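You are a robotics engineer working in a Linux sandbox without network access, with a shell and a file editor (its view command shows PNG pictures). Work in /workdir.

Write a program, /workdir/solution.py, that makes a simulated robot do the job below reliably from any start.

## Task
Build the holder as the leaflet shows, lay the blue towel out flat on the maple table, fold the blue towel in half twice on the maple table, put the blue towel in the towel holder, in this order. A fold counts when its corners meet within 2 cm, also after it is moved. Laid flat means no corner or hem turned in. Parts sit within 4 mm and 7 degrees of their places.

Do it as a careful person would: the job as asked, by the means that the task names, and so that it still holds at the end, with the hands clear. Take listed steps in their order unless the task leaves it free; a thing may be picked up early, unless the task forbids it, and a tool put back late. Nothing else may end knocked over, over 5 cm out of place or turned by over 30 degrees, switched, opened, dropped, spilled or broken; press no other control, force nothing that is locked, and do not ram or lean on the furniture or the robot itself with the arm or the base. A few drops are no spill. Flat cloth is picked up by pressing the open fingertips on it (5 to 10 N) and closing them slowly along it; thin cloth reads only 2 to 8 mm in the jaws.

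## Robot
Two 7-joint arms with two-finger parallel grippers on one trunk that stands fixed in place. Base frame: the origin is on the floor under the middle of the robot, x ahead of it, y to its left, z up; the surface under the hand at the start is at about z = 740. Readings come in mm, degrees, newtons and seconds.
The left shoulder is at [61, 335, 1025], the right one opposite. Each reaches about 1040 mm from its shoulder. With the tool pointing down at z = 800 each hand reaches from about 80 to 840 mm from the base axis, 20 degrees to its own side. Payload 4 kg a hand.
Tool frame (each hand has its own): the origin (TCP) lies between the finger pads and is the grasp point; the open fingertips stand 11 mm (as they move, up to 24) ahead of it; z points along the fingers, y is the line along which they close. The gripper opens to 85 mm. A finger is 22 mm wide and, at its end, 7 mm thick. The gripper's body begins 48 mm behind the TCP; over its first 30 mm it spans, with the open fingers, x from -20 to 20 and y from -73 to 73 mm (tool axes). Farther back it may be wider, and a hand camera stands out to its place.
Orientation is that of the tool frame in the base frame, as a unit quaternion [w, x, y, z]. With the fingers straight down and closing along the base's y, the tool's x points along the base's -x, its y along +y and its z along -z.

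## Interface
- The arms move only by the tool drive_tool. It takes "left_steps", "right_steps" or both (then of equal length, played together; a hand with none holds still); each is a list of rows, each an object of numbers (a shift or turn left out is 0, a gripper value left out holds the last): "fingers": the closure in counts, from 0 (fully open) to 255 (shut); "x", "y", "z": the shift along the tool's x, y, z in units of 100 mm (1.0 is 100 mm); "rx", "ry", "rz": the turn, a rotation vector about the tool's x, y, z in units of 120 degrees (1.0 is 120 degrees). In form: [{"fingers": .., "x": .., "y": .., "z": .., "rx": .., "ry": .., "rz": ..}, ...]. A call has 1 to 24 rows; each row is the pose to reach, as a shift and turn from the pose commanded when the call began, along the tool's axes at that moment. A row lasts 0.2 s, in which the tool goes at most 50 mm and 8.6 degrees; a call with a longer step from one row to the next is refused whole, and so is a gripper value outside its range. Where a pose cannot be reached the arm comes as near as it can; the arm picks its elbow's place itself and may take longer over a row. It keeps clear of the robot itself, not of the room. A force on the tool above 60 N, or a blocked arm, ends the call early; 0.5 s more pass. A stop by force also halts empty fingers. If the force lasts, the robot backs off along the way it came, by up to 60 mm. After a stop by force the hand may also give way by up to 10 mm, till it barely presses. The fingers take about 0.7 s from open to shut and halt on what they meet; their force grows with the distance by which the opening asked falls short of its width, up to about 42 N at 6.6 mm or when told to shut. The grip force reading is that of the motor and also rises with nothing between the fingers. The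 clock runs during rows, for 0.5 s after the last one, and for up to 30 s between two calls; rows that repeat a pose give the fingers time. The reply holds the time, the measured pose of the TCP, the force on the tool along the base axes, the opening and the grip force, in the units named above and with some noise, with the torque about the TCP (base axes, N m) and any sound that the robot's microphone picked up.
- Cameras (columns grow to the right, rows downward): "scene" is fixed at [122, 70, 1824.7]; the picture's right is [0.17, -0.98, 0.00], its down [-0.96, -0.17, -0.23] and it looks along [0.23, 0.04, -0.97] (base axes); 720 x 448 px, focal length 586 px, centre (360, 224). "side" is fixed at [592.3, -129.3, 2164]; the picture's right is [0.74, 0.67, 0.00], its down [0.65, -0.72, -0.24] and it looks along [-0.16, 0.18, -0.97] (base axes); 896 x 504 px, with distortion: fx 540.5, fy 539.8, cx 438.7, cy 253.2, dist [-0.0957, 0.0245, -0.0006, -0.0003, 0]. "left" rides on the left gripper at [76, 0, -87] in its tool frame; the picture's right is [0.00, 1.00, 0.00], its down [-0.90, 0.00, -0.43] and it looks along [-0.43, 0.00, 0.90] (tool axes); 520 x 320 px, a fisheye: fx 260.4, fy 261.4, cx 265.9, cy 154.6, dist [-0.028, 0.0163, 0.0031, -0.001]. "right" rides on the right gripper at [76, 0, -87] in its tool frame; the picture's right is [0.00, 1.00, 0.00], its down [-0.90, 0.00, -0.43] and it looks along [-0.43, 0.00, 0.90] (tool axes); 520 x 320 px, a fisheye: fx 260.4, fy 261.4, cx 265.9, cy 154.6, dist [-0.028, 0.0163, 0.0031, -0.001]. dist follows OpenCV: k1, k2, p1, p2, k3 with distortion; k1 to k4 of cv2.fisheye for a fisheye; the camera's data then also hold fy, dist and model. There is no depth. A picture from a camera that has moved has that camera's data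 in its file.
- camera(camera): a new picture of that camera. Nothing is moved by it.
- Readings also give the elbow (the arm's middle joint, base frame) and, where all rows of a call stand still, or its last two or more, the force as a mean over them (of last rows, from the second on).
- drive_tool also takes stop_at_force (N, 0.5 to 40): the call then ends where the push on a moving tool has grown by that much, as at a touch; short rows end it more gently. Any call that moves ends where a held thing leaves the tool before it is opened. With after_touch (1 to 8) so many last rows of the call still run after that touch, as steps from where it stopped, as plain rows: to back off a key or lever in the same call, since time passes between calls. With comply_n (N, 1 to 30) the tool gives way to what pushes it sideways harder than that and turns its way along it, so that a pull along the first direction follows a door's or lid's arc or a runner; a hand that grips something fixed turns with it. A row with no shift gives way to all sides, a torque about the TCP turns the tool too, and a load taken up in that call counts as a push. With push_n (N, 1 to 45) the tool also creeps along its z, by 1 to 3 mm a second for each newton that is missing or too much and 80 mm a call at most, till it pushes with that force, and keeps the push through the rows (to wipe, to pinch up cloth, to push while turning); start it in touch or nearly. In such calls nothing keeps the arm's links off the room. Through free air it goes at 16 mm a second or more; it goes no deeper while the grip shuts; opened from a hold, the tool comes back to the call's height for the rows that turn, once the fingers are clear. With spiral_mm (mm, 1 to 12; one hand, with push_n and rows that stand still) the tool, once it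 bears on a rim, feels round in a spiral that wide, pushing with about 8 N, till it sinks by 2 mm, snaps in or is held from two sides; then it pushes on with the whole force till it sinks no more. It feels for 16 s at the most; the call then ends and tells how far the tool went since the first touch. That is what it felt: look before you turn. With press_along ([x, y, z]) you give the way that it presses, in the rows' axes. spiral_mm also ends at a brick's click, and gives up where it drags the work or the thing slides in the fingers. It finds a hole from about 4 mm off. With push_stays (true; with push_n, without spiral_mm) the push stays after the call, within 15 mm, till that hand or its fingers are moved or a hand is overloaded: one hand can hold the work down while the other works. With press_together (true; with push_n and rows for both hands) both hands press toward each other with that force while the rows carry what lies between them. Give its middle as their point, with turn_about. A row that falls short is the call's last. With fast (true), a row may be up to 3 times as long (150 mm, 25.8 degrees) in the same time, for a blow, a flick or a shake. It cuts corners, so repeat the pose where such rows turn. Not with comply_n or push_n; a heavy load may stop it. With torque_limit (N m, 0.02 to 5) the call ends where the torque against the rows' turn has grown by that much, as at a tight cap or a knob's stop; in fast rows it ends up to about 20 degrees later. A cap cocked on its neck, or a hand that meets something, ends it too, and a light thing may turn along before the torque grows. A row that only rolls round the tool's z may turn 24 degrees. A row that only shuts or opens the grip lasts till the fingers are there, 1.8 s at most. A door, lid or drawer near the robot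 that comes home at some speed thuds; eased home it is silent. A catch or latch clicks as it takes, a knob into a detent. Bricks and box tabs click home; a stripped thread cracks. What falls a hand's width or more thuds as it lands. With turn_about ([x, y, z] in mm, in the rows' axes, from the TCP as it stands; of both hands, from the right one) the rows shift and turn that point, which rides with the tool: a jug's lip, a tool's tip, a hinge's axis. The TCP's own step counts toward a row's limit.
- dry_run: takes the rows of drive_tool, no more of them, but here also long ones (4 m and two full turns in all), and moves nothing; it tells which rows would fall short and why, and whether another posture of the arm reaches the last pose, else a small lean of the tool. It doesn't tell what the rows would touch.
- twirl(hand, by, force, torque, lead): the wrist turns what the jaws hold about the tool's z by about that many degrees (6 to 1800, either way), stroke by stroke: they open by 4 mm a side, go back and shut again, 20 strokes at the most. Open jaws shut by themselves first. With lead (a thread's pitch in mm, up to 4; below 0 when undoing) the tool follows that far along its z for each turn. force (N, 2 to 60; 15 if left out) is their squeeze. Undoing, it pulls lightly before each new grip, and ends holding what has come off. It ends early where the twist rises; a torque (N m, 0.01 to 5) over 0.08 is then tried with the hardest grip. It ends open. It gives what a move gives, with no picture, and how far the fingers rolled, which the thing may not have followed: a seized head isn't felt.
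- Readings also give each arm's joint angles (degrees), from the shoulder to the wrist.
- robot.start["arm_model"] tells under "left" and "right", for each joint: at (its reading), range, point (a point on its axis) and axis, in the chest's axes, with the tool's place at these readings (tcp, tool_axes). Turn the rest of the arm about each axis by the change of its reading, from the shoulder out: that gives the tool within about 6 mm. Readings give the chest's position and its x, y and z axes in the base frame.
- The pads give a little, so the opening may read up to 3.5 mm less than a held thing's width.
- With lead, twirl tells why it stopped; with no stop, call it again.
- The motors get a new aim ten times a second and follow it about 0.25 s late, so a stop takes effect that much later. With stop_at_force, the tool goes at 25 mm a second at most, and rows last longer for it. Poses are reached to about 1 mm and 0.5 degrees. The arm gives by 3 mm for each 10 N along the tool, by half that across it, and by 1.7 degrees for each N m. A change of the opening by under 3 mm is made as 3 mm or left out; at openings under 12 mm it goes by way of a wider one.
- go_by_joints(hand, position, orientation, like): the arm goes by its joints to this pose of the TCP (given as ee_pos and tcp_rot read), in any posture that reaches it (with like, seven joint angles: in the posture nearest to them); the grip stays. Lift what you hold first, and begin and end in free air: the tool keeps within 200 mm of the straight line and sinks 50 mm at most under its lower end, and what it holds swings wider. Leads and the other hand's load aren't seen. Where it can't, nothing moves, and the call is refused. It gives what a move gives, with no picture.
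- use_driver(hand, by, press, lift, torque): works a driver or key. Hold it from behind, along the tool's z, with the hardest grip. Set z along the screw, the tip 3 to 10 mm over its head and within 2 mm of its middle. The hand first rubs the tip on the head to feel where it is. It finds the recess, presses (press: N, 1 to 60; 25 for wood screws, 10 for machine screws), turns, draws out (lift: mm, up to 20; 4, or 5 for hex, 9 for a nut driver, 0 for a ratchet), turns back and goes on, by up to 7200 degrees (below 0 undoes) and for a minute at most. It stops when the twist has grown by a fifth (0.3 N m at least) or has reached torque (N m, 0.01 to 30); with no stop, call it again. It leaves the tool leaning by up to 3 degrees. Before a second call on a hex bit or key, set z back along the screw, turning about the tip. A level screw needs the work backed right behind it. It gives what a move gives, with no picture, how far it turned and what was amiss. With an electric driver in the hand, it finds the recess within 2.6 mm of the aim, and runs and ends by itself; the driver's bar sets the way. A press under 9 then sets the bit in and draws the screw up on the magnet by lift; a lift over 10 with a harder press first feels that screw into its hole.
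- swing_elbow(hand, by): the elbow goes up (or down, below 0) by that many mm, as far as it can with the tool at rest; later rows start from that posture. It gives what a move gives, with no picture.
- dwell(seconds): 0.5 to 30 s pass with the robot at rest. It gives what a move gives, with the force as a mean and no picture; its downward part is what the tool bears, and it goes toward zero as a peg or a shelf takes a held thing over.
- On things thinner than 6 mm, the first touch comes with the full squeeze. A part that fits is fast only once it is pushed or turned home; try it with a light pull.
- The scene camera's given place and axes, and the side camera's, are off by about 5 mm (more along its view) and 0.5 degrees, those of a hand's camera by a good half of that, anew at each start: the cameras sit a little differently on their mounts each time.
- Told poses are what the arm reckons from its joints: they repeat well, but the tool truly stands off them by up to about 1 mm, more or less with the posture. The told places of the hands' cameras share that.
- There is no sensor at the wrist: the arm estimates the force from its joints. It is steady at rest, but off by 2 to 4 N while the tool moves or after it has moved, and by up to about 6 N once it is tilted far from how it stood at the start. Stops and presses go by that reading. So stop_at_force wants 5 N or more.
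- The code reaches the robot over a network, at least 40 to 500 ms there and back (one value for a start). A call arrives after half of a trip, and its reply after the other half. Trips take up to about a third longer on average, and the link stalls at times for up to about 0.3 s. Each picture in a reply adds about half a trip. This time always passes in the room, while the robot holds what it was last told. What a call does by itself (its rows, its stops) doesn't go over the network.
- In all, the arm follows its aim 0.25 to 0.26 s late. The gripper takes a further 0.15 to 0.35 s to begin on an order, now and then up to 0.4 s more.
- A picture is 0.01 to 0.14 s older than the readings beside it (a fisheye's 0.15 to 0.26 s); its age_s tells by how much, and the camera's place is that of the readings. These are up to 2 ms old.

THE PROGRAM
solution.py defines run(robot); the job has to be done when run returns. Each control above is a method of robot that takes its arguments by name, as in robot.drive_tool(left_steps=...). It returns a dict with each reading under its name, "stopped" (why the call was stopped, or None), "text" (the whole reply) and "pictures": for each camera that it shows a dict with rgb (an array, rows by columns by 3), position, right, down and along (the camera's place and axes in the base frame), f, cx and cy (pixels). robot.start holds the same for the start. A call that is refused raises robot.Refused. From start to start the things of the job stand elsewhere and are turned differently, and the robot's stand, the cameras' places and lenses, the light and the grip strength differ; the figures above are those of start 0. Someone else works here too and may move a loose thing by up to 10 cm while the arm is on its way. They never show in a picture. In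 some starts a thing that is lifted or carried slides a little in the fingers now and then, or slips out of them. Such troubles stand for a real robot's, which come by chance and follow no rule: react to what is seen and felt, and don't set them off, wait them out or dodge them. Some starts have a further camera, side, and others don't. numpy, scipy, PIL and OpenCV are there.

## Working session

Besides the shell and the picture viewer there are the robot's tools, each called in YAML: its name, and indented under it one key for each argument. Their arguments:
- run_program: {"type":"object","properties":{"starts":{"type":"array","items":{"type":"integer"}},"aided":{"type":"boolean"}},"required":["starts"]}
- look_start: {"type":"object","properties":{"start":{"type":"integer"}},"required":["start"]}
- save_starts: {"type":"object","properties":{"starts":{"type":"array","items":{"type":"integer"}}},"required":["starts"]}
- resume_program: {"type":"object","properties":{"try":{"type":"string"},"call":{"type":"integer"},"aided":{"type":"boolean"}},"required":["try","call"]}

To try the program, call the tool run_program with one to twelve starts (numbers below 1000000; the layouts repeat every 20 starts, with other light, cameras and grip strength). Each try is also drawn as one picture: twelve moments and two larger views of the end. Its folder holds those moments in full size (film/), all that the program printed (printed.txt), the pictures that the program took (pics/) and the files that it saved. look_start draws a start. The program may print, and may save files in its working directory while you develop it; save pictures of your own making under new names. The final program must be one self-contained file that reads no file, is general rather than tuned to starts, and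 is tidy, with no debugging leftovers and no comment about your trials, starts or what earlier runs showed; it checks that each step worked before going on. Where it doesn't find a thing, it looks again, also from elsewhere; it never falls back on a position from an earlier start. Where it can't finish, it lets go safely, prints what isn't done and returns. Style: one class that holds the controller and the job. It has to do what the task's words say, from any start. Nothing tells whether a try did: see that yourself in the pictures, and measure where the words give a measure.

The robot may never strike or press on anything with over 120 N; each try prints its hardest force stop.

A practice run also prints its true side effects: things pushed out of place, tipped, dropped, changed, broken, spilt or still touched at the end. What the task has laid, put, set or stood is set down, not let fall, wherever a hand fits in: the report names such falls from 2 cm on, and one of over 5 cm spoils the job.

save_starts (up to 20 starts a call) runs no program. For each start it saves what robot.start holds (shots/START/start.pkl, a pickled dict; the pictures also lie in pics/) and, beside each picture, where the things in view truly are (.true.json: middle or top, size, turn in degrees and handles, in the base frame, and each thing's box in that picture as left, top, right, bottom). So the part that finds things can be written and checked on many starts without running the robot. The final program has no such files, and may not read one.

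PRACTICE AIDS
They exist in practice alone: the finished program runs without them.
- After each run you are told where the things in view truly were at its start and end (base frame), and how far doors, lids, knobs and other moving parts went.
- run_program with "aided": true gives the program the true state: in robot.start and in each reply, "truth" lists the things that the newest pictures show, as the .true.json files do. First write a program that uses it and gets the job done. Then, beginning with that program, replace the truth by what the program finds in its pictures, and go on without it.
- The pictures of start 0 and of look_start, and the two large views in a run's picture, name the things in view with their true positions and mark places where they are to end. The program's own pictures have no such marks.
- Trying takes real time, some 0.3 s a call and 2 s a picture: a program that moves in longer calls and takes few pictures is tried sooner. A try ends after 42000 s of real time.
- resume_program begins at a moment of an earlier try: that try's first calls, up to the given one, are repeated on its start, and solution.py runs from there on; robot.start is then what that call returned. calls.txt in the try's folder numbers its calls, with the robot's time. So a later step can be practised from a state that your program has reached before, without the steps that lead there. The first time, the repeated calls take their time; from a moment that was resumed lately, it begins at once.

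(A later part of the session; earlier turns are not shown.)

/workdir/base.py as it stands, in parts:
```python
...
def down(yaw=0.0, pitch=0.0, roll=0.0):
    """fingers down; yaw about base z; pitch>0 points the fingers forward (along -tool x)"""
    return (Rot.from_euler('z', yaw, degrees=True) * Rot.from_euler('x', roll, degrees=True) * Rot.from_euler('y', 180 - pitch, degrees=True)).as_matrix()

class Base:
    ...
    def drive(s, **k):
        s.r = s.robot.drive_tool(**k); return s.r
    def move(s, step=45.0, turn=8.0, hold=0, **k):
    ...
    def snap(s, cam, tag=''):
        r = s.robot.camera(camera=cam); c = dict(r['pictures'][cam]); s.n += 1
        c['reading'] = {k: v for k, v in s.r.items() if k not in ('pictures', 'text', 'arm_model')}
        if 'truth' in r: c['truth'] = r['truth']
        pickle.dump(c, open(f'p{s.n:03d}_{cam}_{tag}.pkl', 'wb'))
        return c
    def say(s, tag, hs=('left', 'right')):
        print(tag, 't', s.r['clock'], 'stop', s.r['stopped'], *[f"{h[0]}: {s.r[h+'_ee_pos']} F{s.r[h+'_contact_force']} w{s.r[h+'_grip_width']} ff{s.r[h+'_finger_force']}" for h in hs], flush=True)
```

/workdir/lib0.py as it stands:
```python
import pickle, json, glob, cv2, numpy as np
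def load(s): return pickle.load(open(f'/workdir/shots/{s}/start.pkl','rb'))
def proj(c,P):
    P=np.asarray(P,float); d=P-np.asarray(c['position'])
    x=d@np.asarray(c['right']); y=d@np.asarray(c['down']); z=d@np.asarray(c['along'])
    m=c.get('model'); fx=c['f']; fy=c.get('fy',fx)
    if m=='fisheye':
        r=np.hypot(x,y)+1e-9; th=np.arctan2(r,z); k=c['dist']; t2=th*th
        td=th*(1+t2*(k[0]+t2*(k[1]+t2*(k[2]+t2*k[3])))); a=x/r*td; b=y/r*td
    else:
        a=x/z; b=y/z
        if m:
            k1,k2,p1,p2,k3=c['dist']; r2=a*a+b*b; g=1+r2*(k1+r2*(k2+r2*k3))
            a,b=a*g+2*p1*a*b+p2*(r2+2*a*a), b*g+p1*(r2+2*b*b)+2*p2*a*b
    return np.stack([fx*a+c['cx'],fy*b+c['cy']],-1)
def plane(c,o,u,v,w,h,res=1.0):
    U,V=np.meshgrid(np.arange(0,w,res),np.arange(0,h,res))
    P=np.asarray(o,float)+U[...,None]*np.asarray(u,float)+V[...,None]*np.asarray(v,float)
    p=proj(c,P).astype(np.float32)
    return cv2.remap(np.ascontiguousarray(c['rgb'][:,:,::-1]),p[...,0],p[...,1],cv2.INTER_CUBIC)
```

run_program:
  starts: [0]
  aided: true

```text
start 0: the program ran to its end; ended at 21 s after 22 calls; force stops 0; side effects: none; picture: runs/002_start0/film.png
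truly, at the start (base frame, mm): towel holder middle [388.0, -211.0, 749.0], turned -78.0 degrees; side slat middle [363.0, 501.0, 782.0], turned -94.0 degrees; side slat middle [360.0, 461.0, 782.0], turned -94.0 degrees; cross slat middle [357.0, 422.0, 786.0], turned -94.0 degrees; blue towel middle [382.0, 136.0, 761.0], its own corners [[458.0, 46.0, 741.0], [402.0, 133.0, 741.0], [352.0, 297.0, 741.0], [470.0, 141.0, 741.0]], 27% lying open; maple table top [585.0, 120.0, 740.0], turned -90.0 degrees; towel holder top [370.0, -214.0, 759.0], turned -78.0 degrees; towel holder leaflet middle [696.0, 138.0, 873.0], turned -88.0 degrees; slat board middle [360.0, 461.0, 754.0], turned -94.0 degrees
truly, at the end (base frame, mm): towel holder middle [388.0, -211.0, 749.0], turned -78.0 degrees; side slat middle [363.0, 501.0, 782.0], turned -94.0 degrees; side slat middle [360.0, 461.0, 782.0], turned -94.0 degrees; cross slat middle [357.0, 422.0, 786.0], turned -94.0 degrees; blue towel middle [382.0, 136.0, 761.0], its own corners [[458.0, 46.0, 741.0], [402.0, 133.0, 741.0], [352.0, 297.0, 741.0], [470.0, 141.0, 741.0]], 27% lying open; maple table top [585.0, 120.0, 740.0], turned -90.0 degrees; towel holder top [370.0, -214.0, 759.0], turned -78.0 degrees; towel holder leaflet middle [696.0, 138.0, 873.0], turned -88.0 degrees; slat board middle [360.0, 461.0, 754.0], turned -94.0 degrees
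ow: [159.1, -318.0, 1434.0]
left joints allow a turn about the tool's z of: [320.0, -30.0]
right joints allow a turn about the tool's z of: [360.0, -10.0]
chest position: [-0.0, 0.0, 1024.8]
chest axes: [[1.0, 0.0, 0.0], [0.0, 1.0, 0.0], [0.0, 0.0, 1.0]] ['stopped', 'text', 'clock', 'left_ee_pos', 'left_tcp_rot', 'left_contact_force', 'left_ft_torque', 'left_grip_width', 'left_finger_force', 'left_joint angles', 'left_elbow', 'right_ee_pos', 'right_tcp_rot', 'right_contact_force', 'right_ft_torque', 'right_grip_width', 'right_finger_force', 'right_joint angles', 'right_elbow', "left joints allow a turn about the tool's z of", "right joints allow a turn about the tool's z of", 'chest position', 'chest axes', 'truth', 'pictures'] []
1.29148268699646 taken ['stopped', 'text', 'taken', 'truth', 'pictures']
a t 5.0 stop None l: [400.5, 461.4, 879.8] F[-1.1, -0.5, 0.0] w85.1 ff0.0 r: [400.4, -211.2, 879.0] F[0.1, 0.4, 0.4] w85.1 ff0.0
a t 7.0 stop None l: [480.2, 461.3, 859.8] F[-1.1, -1.4, -2.3] w85.1 ff0.1 r: [480.3, -109.8, 799.9] F[0.3, -0.5, 0.1] w85.1 ff0.1
a t 9.3 stop None l: [358.9, 399.3, 900.2] F[1.8, 2.0, -0.6] w85.1 ff0.0 r: [299.1, -140.3, 800.3] F[0.0, -0.2, -0.1] w85.1 ff0.0
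a t 13.5 stop None l: [360.6, 352.7, 880.7] F[-1.9, -2.2, -1.7] w85.1 ff0.3 r: [400.9, -210.7, 949.8] F[0.2, 0.6, 0.5] w85.1 ff0.0
a t 14.6 stop None l: [361.2, 354.4, 879.9] F[-2.1, -1.3, -1.2] w85.1 ff0.0 r: [400.9, -210.8, 949.9] F[0.3, 0.6, 0.5] w85.1 ff0.0
a t 18.0 stop None l: [379.6, 139.4, 900.4] F[0.9, -0.3, -0.7] w85.1 ff0.0 r: [400.9, -210.7, 949.9] F[0.5, 0.5, 0.5] w85.1 ff0.2
a t 20.3 stop None l: [450.7, 139.9, 999.4] F[-2.9, 1.1, 0.7] w85.1 ff0.0 r: [401.0, -210.6, 949.8] F[0.6, 0.8, 1.2] w85.1 ff0.1
clock: 20.3
left_ee_pos: [450.7, 139.9, 999.4]
left_tcp_rot: [0.257, 0.001, 0.966, 0.001]
left_contact_force: [-2.9, 1.1, 0.7]
left_ft_torque: [-0.28, -0.37, -0.04]
left_grip_width: 85.1
left_finger_force: 0.0
left_joint angles: [94.8, 61.3, 121.4, 119.6, -67.0, 75.2, -142.6]
left_elbow: [44.2, -42.2, 1222.0]
right_ee_pos: [401.0, -210.6, 949.8]
right_tcp_rot: [0.0, -0.105, 0.995, 0.001]
right_contact_force: [0.6, 0.8, 1.2]
right_ft_torque: [-0.16, 0.07, 0.23]
right_grip_width: 85.1
right_finger_force: 0.1
right_joint angles: [1.8, 15.1, -21.3, 109.5, 6.5, 56.6, 166.0]
right_elbow: [166.8, -332.1, 1432.0]
left joints allow a turn about the tool's z of: [70.0, -40.0]
chest position: [-0.0, 0.0, 1024.8]
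chest axes: [[1.0, 0.0, 0.0], [0.0, 1.0, 0.0], [0.0, 0.0, 1.0]]
```

```bash
cd /workdir; ls -R runs | head -80; head -c 2500 runs/002_start0/printed.txt; cat runs/002_start0/calls.txt | cut -c1-200
```

```text
runs:
002_start0

runs/002_start0:
calls.txt
film
film.png
p001_left_.pkl
p002_right_.pkl
p003_scene_.pkl
p004_side_.pkl
p005_left_.pkl
p006_right_.pkl
p007_left_.pkl
p008_right_.pkl
p009_right_.pkl
p010_left_.pkl
p011_left_.pkl
p012_left_.pkl
p013_left_.pkl
pics
printed.txt
solution.py

runs/002_start0/film:
00_0s.png
01_0s.png
02_3s.png
03_3s.png
04_9s.png
05_9s.png
06_15s.png
07_15s.png
08_20s.png
09_20s.png
10_21s.png
11_21s.png

runs/002_start0/pics:
000_left.json
000_left.png
000_right.json
000_right.png
000_scene.json
000_scene.png
000_side.json
000_side.png
002_left.json
002_left.png
003_left.json
003_left.png
004_right.json
004_right.png
005_scene.json
005_scene.png
006_side.json
006_side.png
008_left.json
008_left.png
009_right.json
009_right.png
011_left.json
011_left.png
012_right.json
012_right.png
015_right.json
015_right.png
017_left.json
017_left.png
020_left.json
020_left.png
022_left.json
022_left.png
025_left.json
025_left.png
2.570119857788086 clock: 1.9
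left_ee_pos: [329.7, 460.2, 950.1]
left_tcp_rot: [-0.001, 0.034, 0.999, 0.0]
left_contact_force: [-0.9, 0.4, 0.1]
left_ft_torque: [0.04, -0.15, 0.22]
left_grip_width: 85.1
left_finger_force: 0.2
left_joint angles: [4.1, 6.1, 33.2, 120.5, -4.0, 54.5, -144.8]
left_elbow: [107.9, 332.9, 1443.0]
right_ee_pos: [399.3, -211.4, 950.3]
right_tcp_rot: [0.002, -0.104, 0.995, 0.001]
right_contact_force: [1.4, -0.2, 0.0]
right_ft_torque: [0.16, 0.3, 0.15]
right_grip_width: 85.1
right_finger_force: 0.0
right_joint angles: [10.3, 13.8, -10.6, 110.1, 2.9, 56.1, 169.7]
right_elbow: [159.1, -318.0, 1434.0]
left joints allow a turn about the tool's z of: [320.0, -30.0]
right joints allow a turn about the tool's z of: [360.0, -10.0]
chest position: [-0.0, 0.0, 1024.8]
chest axes: [[1.0, 0.0, 0.0], [0.0, 1.0, 0.0], [0.0, 0.0, 1.0]] ['stopped', 'text', 'clock', 'left_ee_pos', 'left_tcp_rot', 'left_contact_force', 'left_ft_torque', 'left_grip_width', 'left_finger_force', 'left_joint angles', 'left_elbow', 'right_ee_pos', 'right_tcp_rot', 'right_contact_force', 'right_ft_torque', 'right_grip_width', 'right_finger_force', 'right_joint angles', 'right_elbow', "left joints allow a turn about the tool's z of", "right joints allow a turn about the tool's z of", 'chest position', 'chest axes', 'truth', 'pictures'] []
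1.29148268699646 taken ['stopped', 'text', 'taken', 'truth', 'pictures']
a t 5.0 stop None l: [400.5, 461.4, 879.8] F[-1.1, -0.5, 0.0] w85.1 ff0.0 r: [400.4, -211.2, 879.0] F[0.1, 0.4, 0.4] w85.1 ff0.0
a t 7.0 stop None l: [480.2, 461.3, 859.8] F[-1.1, -1.4, -2.3] w85.1 ff0.1 r: [480.3, -109.8, 799.9] F[0.3, -0.5, 0.1] w85.1 ff0.1
a t 9.3 stop None l: [358.9, 399.3, 900.2] F[1.8, 2.0, -0.6] w85.1 ff0.0 r: [299.1, -140.3, 800.3] F[0.0, -0.2, -0.1] w85.1 ff0.0
a t 13.5 stop None l: [360.6, 352.7, 880.7] F[-1.9, -2.2, -1.7] w85.1 ff0.3 r: [400.9, -210.7, 949.8] F[0.2, 0.6, 0.5] w85.1 ff0.0
a t 14.6 stop None l: [361.2, 354.4, 879.9] F[-2.1, -1.3, -1.2] w85.1 ff0.0 r: [400.9, -210.8, 949.9] F[0.3, 0.6, 0.5] w85.1 ff0.0
a t 18.0 stop None l: [379.6, 139.4, 900.4] F[0.9, -0.3, -0.7] w85.1 ff0.0 r: [400.9, -210.7, 949.9] F[0.5, 0.5, 0.5] w85.1 ff0.2
a t 20.3 stop None l: [450.7, 139.9, 999.4] F[-2.9, 1.1, 0.7] w85.1 ff0.0 r: [401.0, -210.6, 949.8] F[0.6, 0.8, 1.2] w85.1 ff0.1
clock: 20.3
left_ee_pos: [450.7, 139.9, 999.4]
left_tcp_rot: [0.257, 0.001, 0.966, 0.001]
left_contact_force: [-2.9, 1.1, 0.7]
left_ft_torque: [-0.28, -0.37, -0.04]
left_grip_wi1 1.9 s drive_tool
2 2.0 s camera
3 2.3 s camera
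4 2.6 s camera
5 2.8 s camera
6 3.1 s camera
7 5.0 s drive_tool
8 5.2 s camera
9 5.4 s camera
10 7.0 s drive_tool
11 7.1 s camera
12 7.4 s camera
13 9.3 s drive_tool
14 9.5 s camera
15 13.5 s drive_tool
16 13.7 s camera
17 14.6 s drive_tool
18 14.8 s camera
19 18.0 s drive_tool
20 18.1 s camera
21 20.3 s drive_tool
22 20.5 s camera
```

```bash
cd /workdir; cat > mont.py <<'E'
import sys, glob, cv2, numpy as np, pickle, os
# usage: mont.py out cols width gamma files...
out, cols, w, g = sys.argv[1], int(sys.argv[2]), int(sys.argv[3]), float(sys.argv[4])
ims=[]
for f in sys.argv[5:]:
    im = pickle.load(open(f,'rb'))['rgb'][:,:,::-1] if f.endswith('pkl') else cv2.imread(f)
    im=(255*(im/255.)**g).astype(np.uint8)
    im=cv2.resize(im,(w,int(w*im.shape[0]/im.shape[1])),interpolation=cv2.INTER_CUBIC if w>im.shape[1] else cv2.INTER_AREA)
    cv2.putText(im,os.path.basename(f)[:-4],(4,14),0,0.5,(0,0,255),1)
    ims.append(im)
h=max(i.shape[0] for i in ims)
ims=[np.pad(i,((0,h-i.shape[0]),(0,0),(0,0))) for i in ims]
while len(ims)%cols: ims.append(np.zeros_like(ims[0]))
cv2.imwrite(out,np.vstack([np.hstack(ims[i:i+cols]) for i in range(0,len(ims),cols)]))
E
python3 mont.py v/a.png 2 800 0.7 runs/002_start0/p00[125678]*pkl; python3 mont.py v/b.png 2 800 0.7 runs/002_start0/p0{09,10,11,12,13}*pkl
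```

```text
(no output)
```

View /workdir/v/a.png

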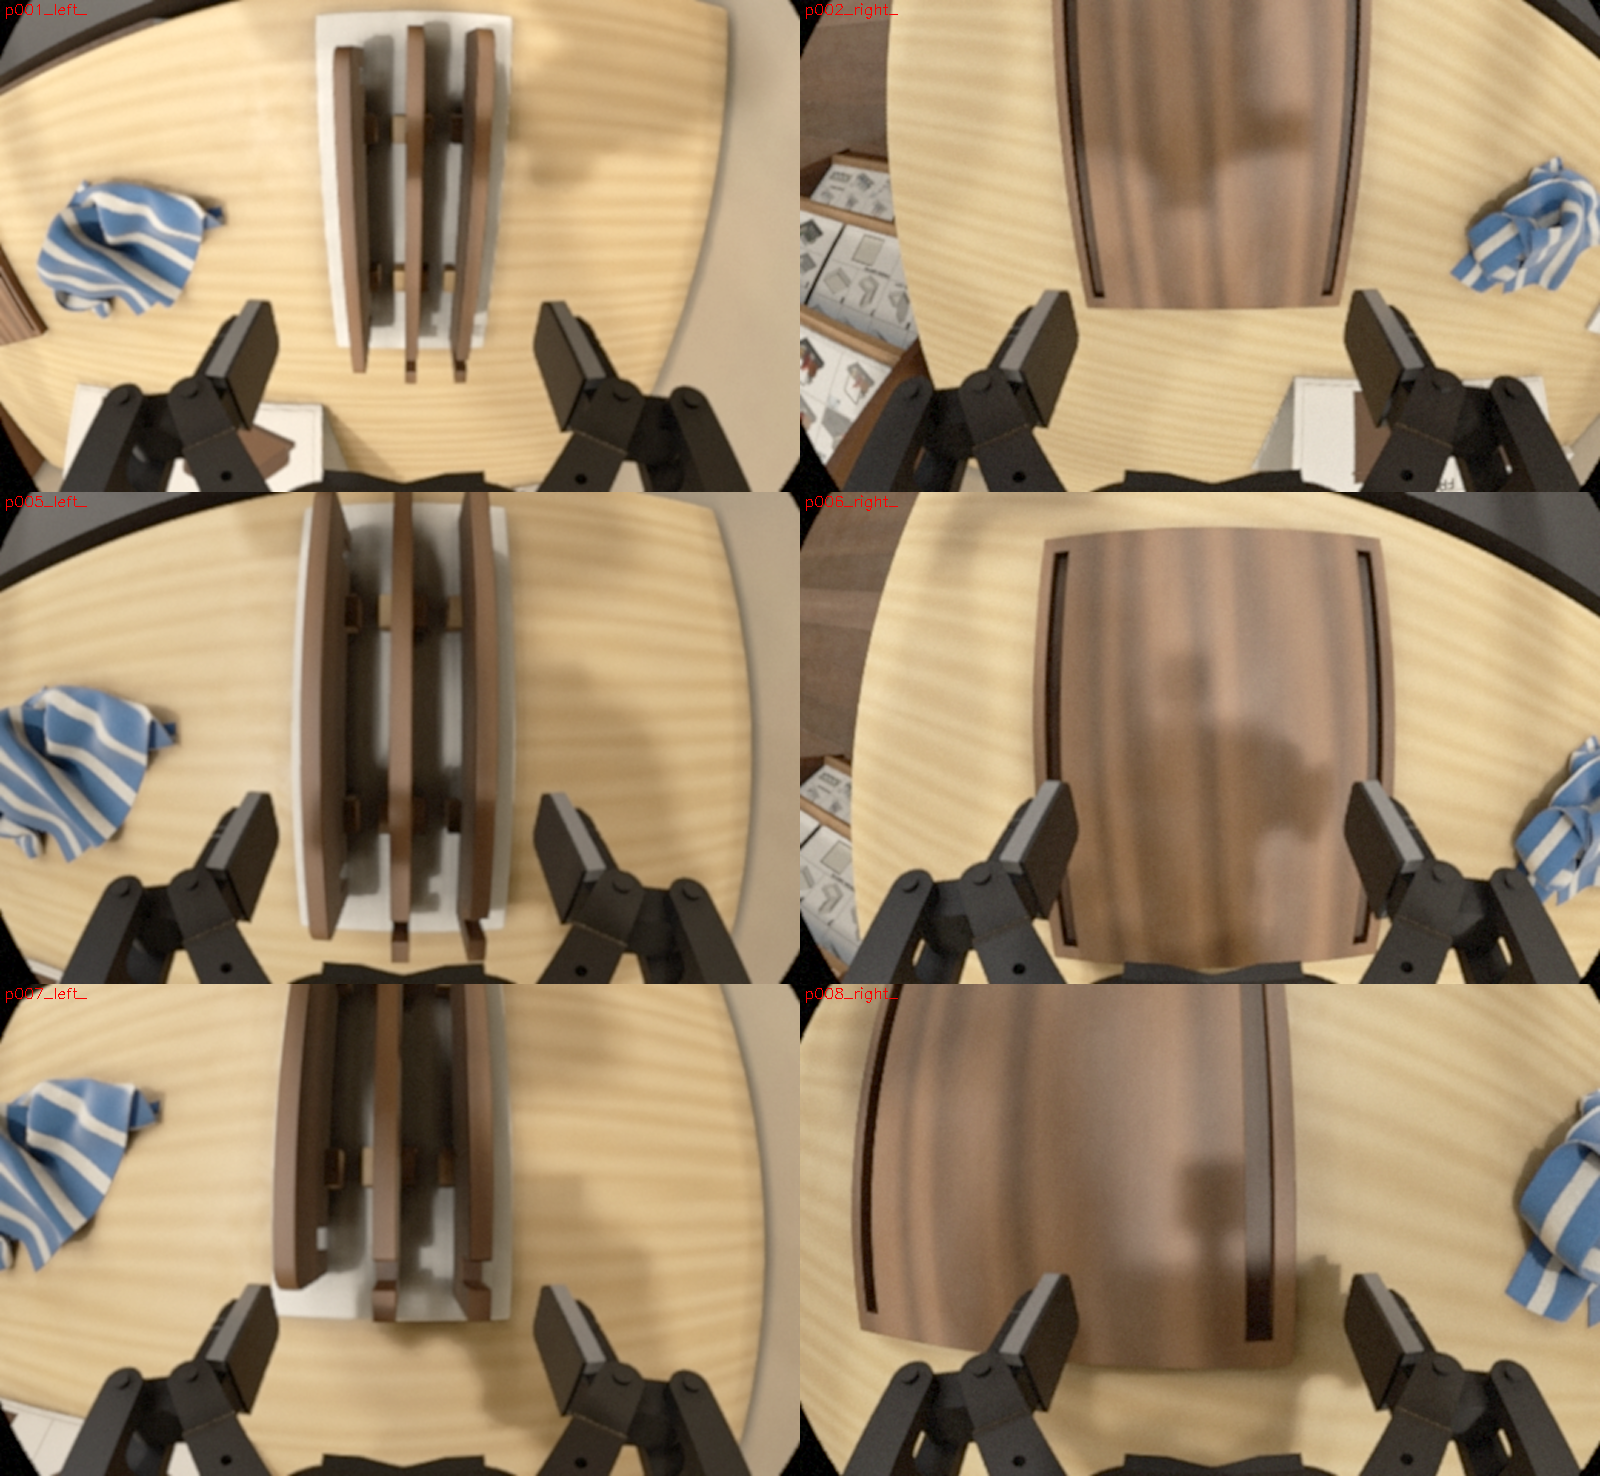

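View /workdir/v/b.png

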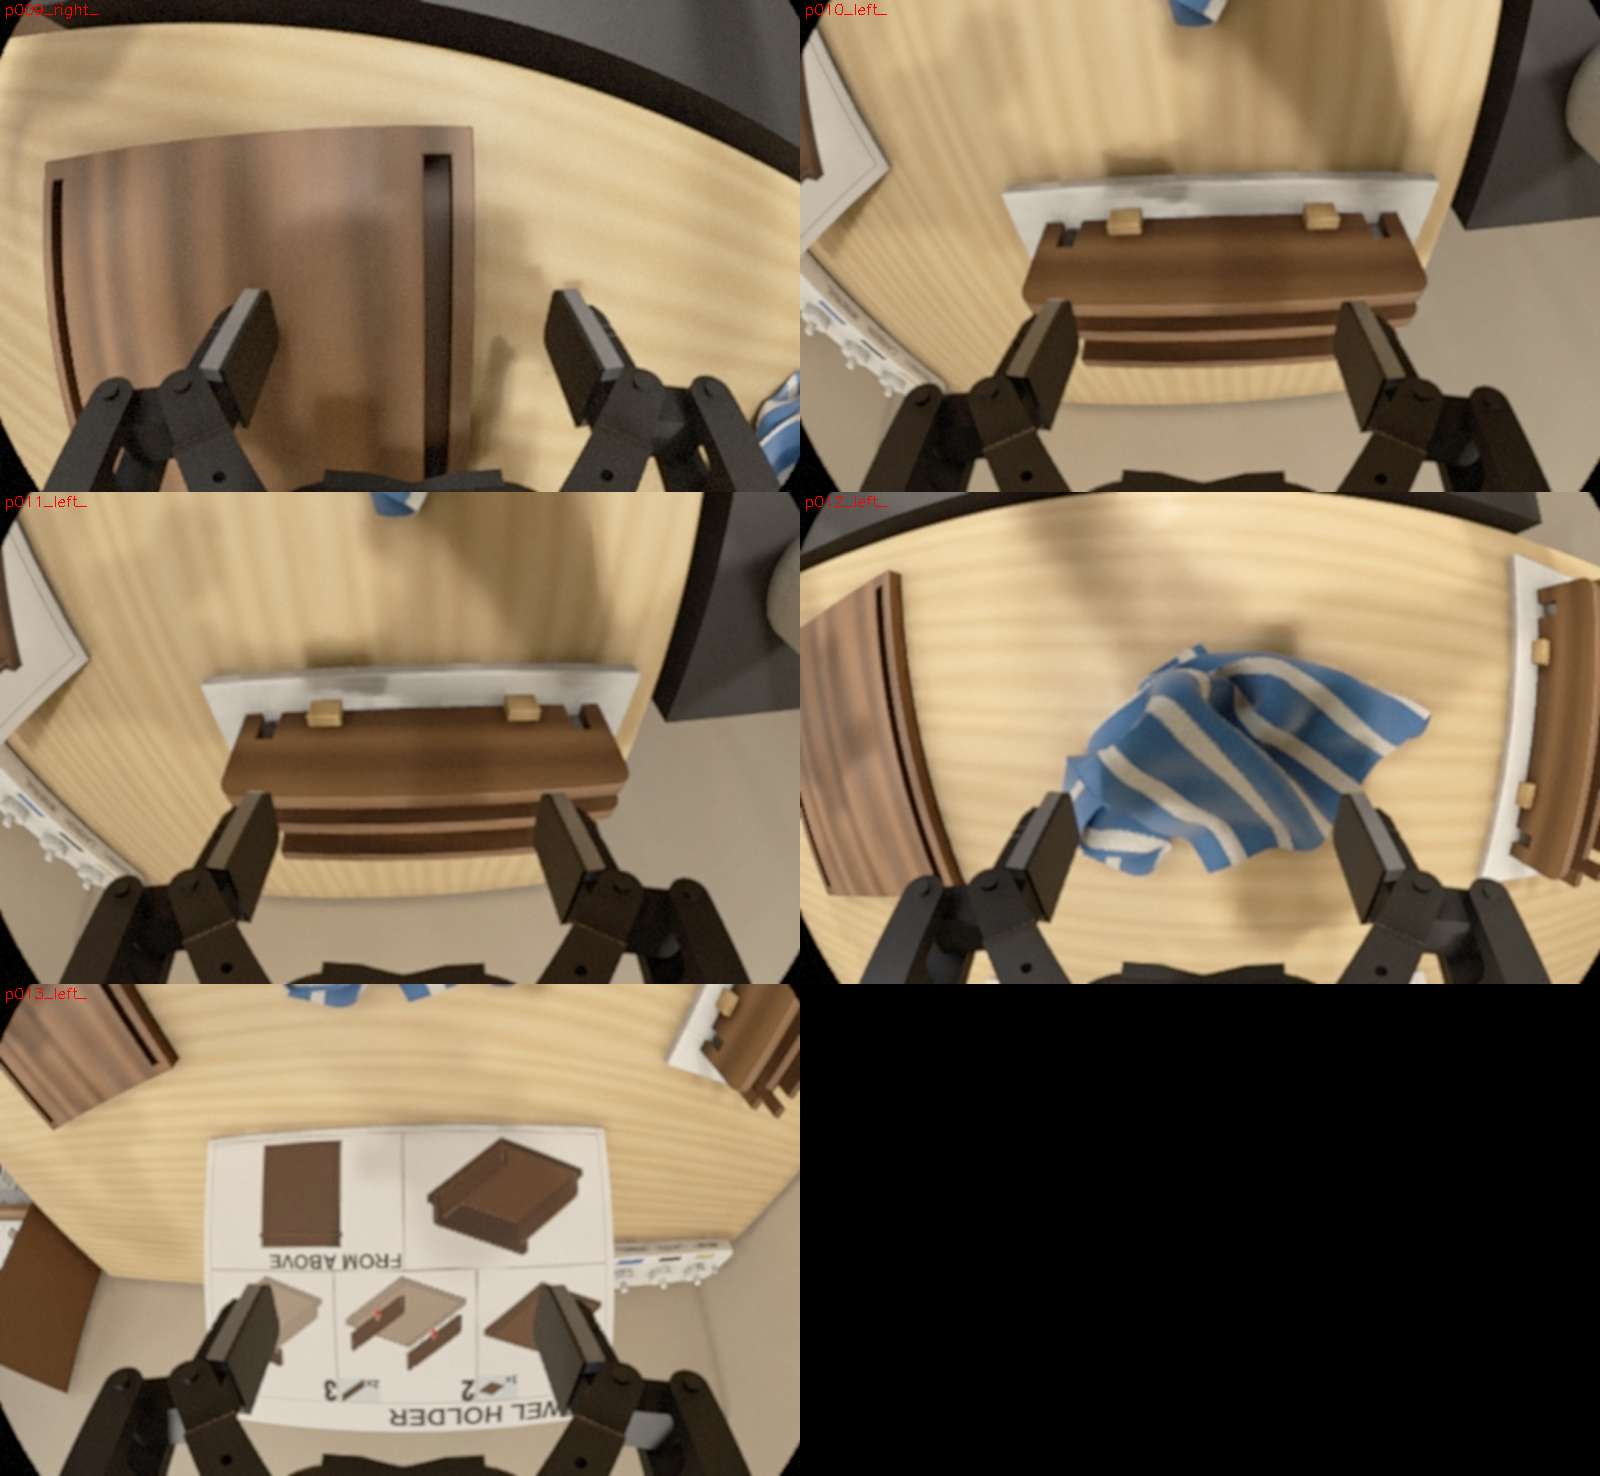

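```bash
cd /workdir; cat > m1.py <<'E'
from lib0 import *
R='runs/002_start0/'
L=lambda n: pickle.load(open(glob.glob(R+f'p{n:03d}*')[0],'rb'))
def ax(y): y=np.radians(y+90); return np.array([np.cos(y),np.sin(y),0]),np.array([-np.sin(y),np.cos(y),0])
def grid(im,u0,v0,res,st=10):
    im=(255*(im/255.)**0.7).astype(np.uint8)
    for u in range(int(np.ceil(u0/st))*st,int(u0+im.shape[1]*res),st):
        x=int((u-u0)/res); cv2.line(im,(x,0),(x,12),(0,0,255)); cv2.putText(im,str(u),(x-10,24 if u%20 else 36),0,0.35,(255,0,0))
        for v in range(int(np.ceil(v0/st))*st,int(v0+im.shape[0]*res),st): cv2.circle(im,(x,int((v-v0)/res)),1,(0,255,0))
    for v in range(int(np.ceil(v0/st))*st,int(v0+im.shape[0]*res),st):
        y=int((v-v0)/res); cv2.putText(im,str(v),(2,y+4),0,0.35,(255,0,0))
    return im
a,b=ax(-78); c=np.array([388,-211,759.])
ims=[]
for n,u0,v0 in [(8,60,60),(9,-160,60),(6,60,60),(6,-160,-130)]:
    ims.append(grid(plane(L(n),c+u0*a+v0*b,a,b,100,70,0.125),u0,v0,0.125))
cv2.imwrite('v/a.png',np.vstack([np.hstack(ims[:2]),np.hstack(ims[2:])]))
a,b=ax(-94); c=np.array([357,422,752.])-5*b
ims=[grid(plane(L(11),c-150*a+np.array([0,0,80]),a,[0,0,-1],300,100,0.2),-150,-80,0.2)]
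c=np.array([360,461,812.])
ims.append(grid(plane(L(7),c-150*a-60*b,a,b,300,120,0.2),-150,-60,0.2))
cv2.imwrite('v/b.png',np.vstack(ims))
E
python3 m1.py
```

```text
(no output)
```

View /workdir/v/a.png

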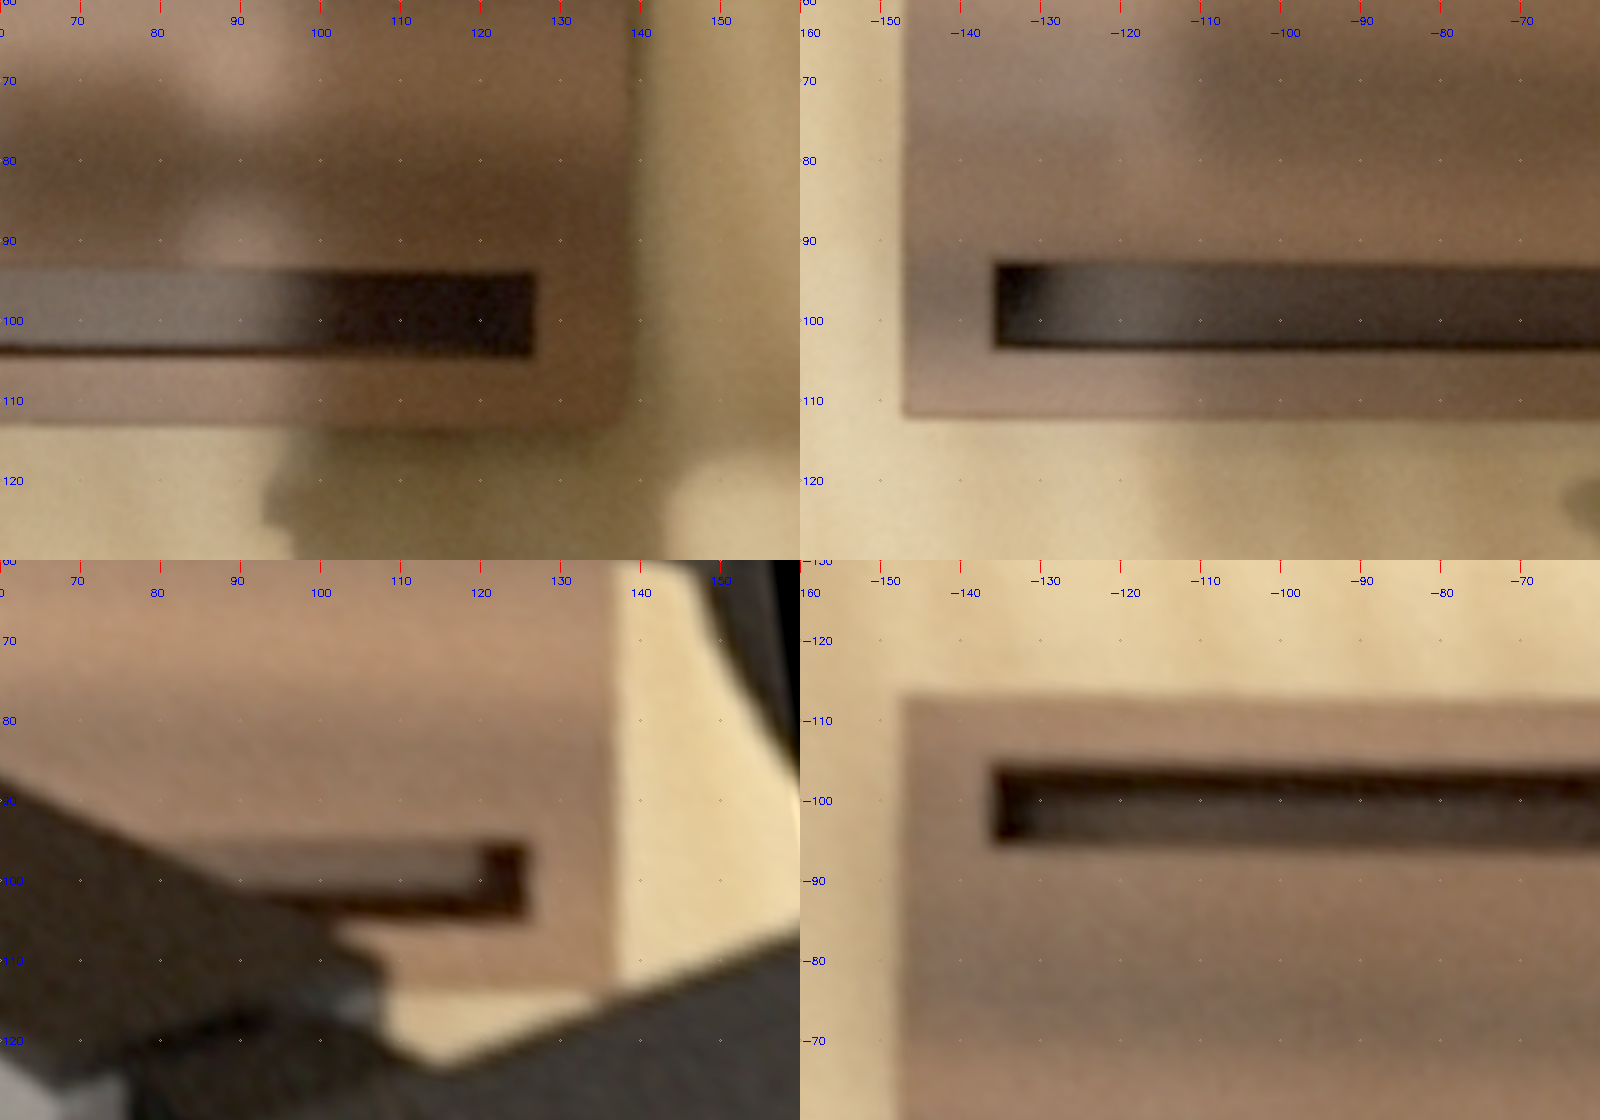

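View /workdir/v/b.png

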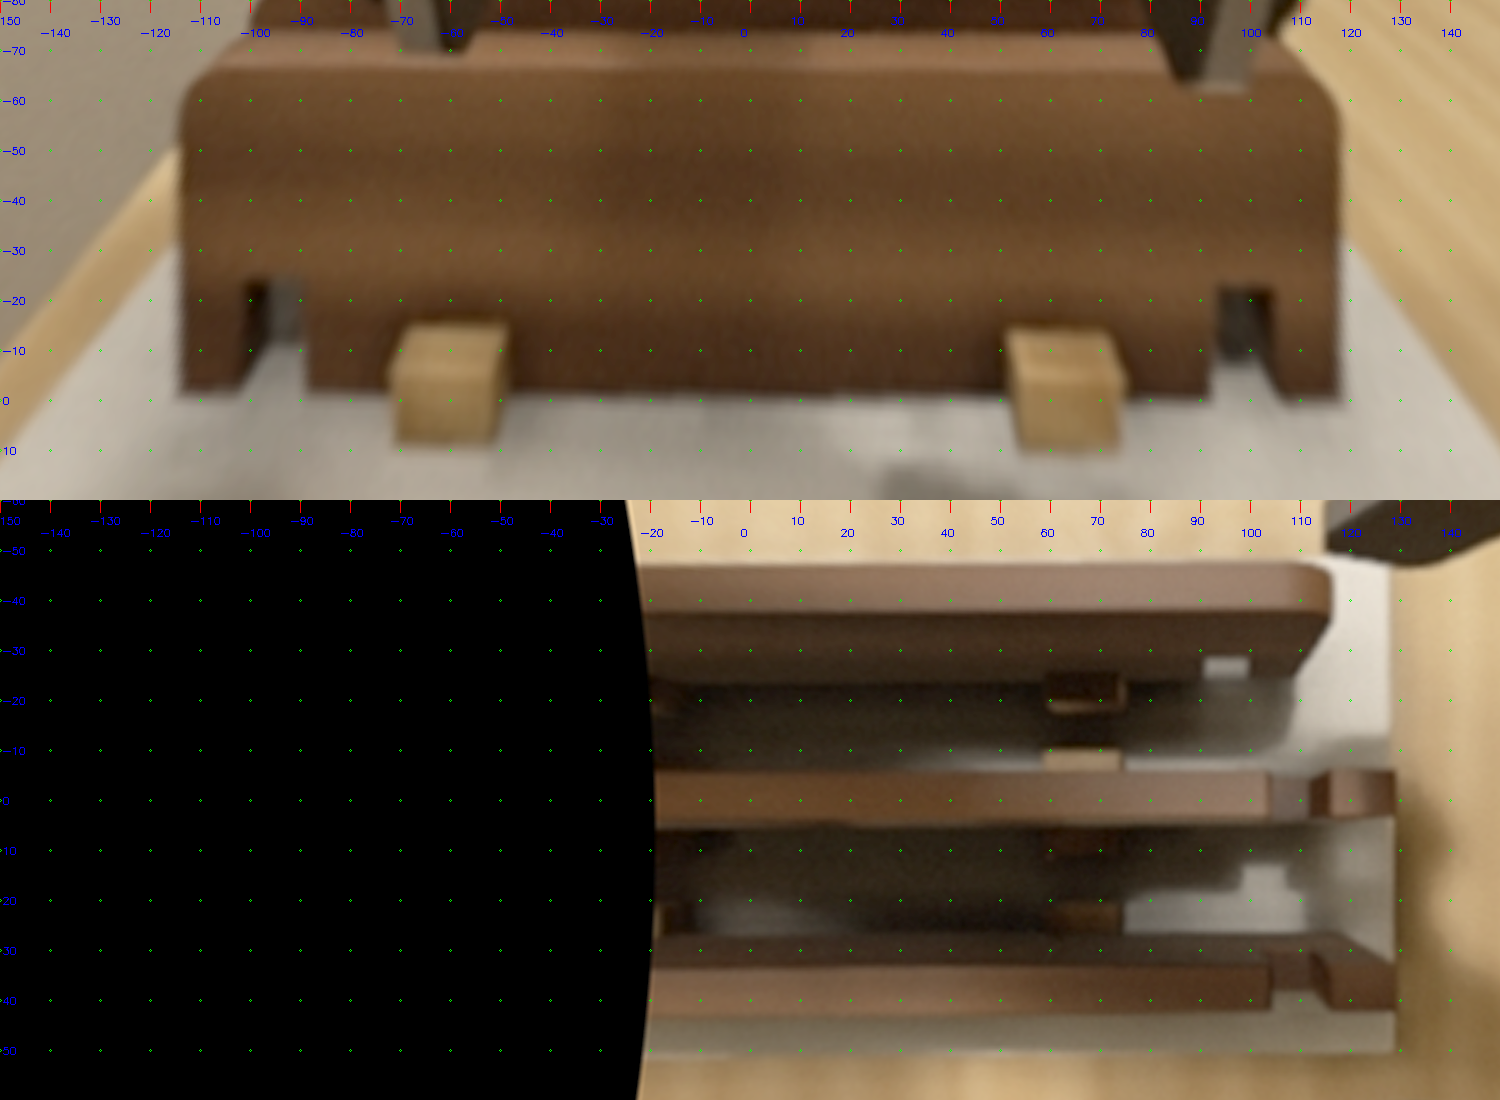

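```bash
cd /workdir; cat >> base.py <<'E'
    def still(s, h, fs, **k):
        return s.drive(**{h + '_steps': [{'fingers': float(f)} for f in fs]}, **k)
    def towel(s):
        for t in s.r.get('truth', []) if isinstance(s.r.get('truth'), list) else s.r.get('truth', {}).get('things', []):
            if t['name'] == 'blue towel': return t
    def tw(s):
        t = s.towel(); print('   towel', t and {k: t[k] for k in t if k not in ('name', 'box')}, flush=True)
E
cat > e2.py <<'E'
def run(robot):
    b = Base(robot); T=time.time()
    print(str(robot.start['truth'])[:300])
    b.move(right=([350,-300,950],down(0)), left=([360,275,800],down(0),150)); b.say('over')
    b.snap('left')
    b.move(left=([360,275,770],down(0),150)); b.say('low',['left'])
    b.move(left=([360,275,750],down(0),150),step=3,stop_at_force=6); b.say('touch',['left']); print(b.r['text'][:200])
    b.still('left',np.linspace(150,255,10),push_n=7); b.say('pinch',['left']); print(b.r['text'][:200])
    b.snap('left'); print(time.time()-T)
    b.move(left=([360,275,820],down(0)),step=20); b.say('lift',['left']); b.tw()
    b.snap('left'); b.snap('scene'); b.tw()
    b.move(left=([380,150,1000],down(0)),step=30); b.say('lift',['left'])
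    b.snap('scene'); b.tw()
    b.move(left=([380,150,1230],down(0)),right=([380,-180,1000],down(90,65)),step=30); b.say('lift')
    b.snap('scene'); b.tw(); b.snap('right'); b.snap('side'); b.snap('left'); print(time.time()-T)
E
cat base.py e2.py > solution.py
```

```text
(no output)
```

run_program:
  starts: [0]
  aided: true

```text
start 0: the program ran to its end; ended at 20 s after 16 calls; force stops 0; side effects: dish towel is still touched; picture: runs/003_start0/film.png
truly, at the start (base frame, mm): towel holder middle [388.0, -211.0, 749.0], turned -78.0 degrees; side slat middle [363.0, 501.0, 782.0], turned -94.0 degrees; side slat middle [360.0, 461.0, 782.0], turned -94.0 degrees; cross slat middle [357.0, 422.0, 786.0], turned -94.0 degrees; blue towel middle [382.0, 136.0, 761.0], its own corners [[458.0, 46.0, 741.0], [402.0, 133.0, 741.0], [352.0, 297.0, 741.0], [470.0, 141.0, 741.0]], 27% lying open; maple table top [585.0, 120.0, 740.0], turned -90.0 degrees; towel holder top [370.0, -214.0, 759.0], turned -78.0 degrees; towel holder leaflet middle [696.0, 138.0, 873.0], turned -88.0 degrees; slat board middle [360.0, 461.0, 754.0], turned -94.0 degrees
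truly, at the end (base frame, mm): towel holder middle [388.0, -211.0, 749.0], turned -78.0 degrees; side slat middle [363.0, 501.0, 782.0], turned -94.0 degrees; side slat middle [360.0, 461.0, 782.0], turned -94.0 degrees; cross slat middle [357.0, 422.0, 786.0], turned -94.0 degrees; blue towel middle [393.0, 151.0, 999.0], its own corners [[458.0, 172.0, 784.0], [327.0, 152.0, 830.0], [353.0, 192.0, 1205.0], [440.0, 134.0, 1047.0]], 10% lying open; maple table top [585.0, 120.0, 740.0], turned -90.0 degrees; towel holder top [370.0, -214.0, 759.0], turned -78.0 degrees
60.0], 'yaw': -94.0, 'tilt': 0, 'foot_top_z': [752.0, 812.0]}, {'name': 'side
over t 3.0 stop None l: [360.9, 274.2, 800.0] F[-1.0, -0.2, -0.8] w35.1 ff0.0 r: [349.6, -299.9, 950.0] F[0.8, 0.4, -0.4] w85.1 ff0.0
low t 4.2 stop None l: [359.3, 275.6, 770.6] F[-0.6, -0.9, -0.4] w35.1 ff0.0
touch t 5.7 stop stopped in row 4 (left hand): the force on the tool changed by as much as was asked; the commanded pose now lies on the row's line, as far along as the tool got l: [360.6, 275.4, 766.6] F[-0.1, -1.7, 1.5] w35.1 ff0.3
clock: 5.7
left_ee_pos: [360.6, 275.4, 766.6]
left_tcp_rot: [-0.001, -0.001, 1.0, 0.0]
left_contact_force: [-0.1, -1.7, 1.5]
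left_ft_torque: [0.15, 0.04, 0.28]
left_grip_width: 35.1
left_finger_force:
pinch t 8.8 stop None l: [361.3, 274.7, 766.9] F[0.3, -2.0, 8.2] w1.9 ff26.7
clock: 8.8
left_ee_pos: [361.3, 274.7, 766.9]
left_tcp_rot: [0.003, 0.001, 1.0, 0.001]
left_contact_force: [0.3, -2.0, 8.2]
left_mean force: [0.24, -1.97, 7.08]
left_ft_torque: [0.24, -0.05, 0.14]
lef
38.325326681137085
lift t 10.3 stop None l: [358.9, 275.9, 818.0] F[-0.3, 0.0, -0.4] w1.9 ff26.2
   towel {'centre': [382.0, 145.0, 763.0], 'corners': [[326.0, 108.0, 745.0], [458.0, 45.0, 741.0], [454.0, 199.0, 744.0], [350.0, 309.0, 770.0]], 'top_z': 812.0, 'own_corners': [[458.0, 45.0, 741.0], [403.0, 133.0, 741.0], [350.0, 309.0, 770.0], [480.0, 155.0, 742.0]], 'lies_open': 0.27}
   towel {'centre': [382.0, 145.0, 763.0], 'corners': [[326.0, 108.0, 745.0], [458.0, 45.0, 741.0], [454.0, 199.0, 744.0], [350.0, 309.0, 770.0]], 'top_z': 812.0, 'own_corners': [[458.0, 45.0, 741.0], [403.0, 133.0, 741.0], [350.0, 309.0, 770.0], [480.0, 155.0, 742.0]], 'lies_open': 0.27}
lift t 13.2 stop None l: [380.5, 149.2, 999.5] F[-0.6, -0.4, -2.3] w1.9 ff25.9
   towel {'centre': [393.0, 121.0, 819.0], 'corners': [[329.0, 176.0, 786.0], [383.0, 54.0, 757.0], [458.0, 44.0, 741.0], [450.0, 151.0, 806.0]], 'top_z': 989.0, 'own_corners': [[458.0, 44.0, 741.0], [406.0, 132.0, 741.0], [369.0, 190.0, 964.0], [418.0, 109.0, 820.0]], 'lies_open': 0.14}
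lift t 18.4 stop None l: [379.6, 150.9, 1228.7] F[-0.4, -0.1, -2.4] w1.9 ff26.1 r: [379.1, -180.5, 1000.0] F[0.6, -2.4, -1.5] w85.1 ff0.1
   towel {'centre': [391.0, 153.0, 999.0], 'corners': [[324.0, 141.0, 860.0], [427.0, 106.0, 814.0], [455.0, 175.0, 784.0], [355.0, 199.0, 1007.0]], 'top_z': 1218.0, 'own_corners': [[455.0, 175.0, 784.0], [323.0, 155.0, 831.0], [354.0, 193.0, 1205.0], [439.0, 135.0, 1047.0]], 'lies_open': 0.09}
103.15935063362122
```

```bash
cd /workdir; python3 mont.py v/a.png 3 600 0.8 runs/003_start0/p0*pkl
```

```text
(no output)
```

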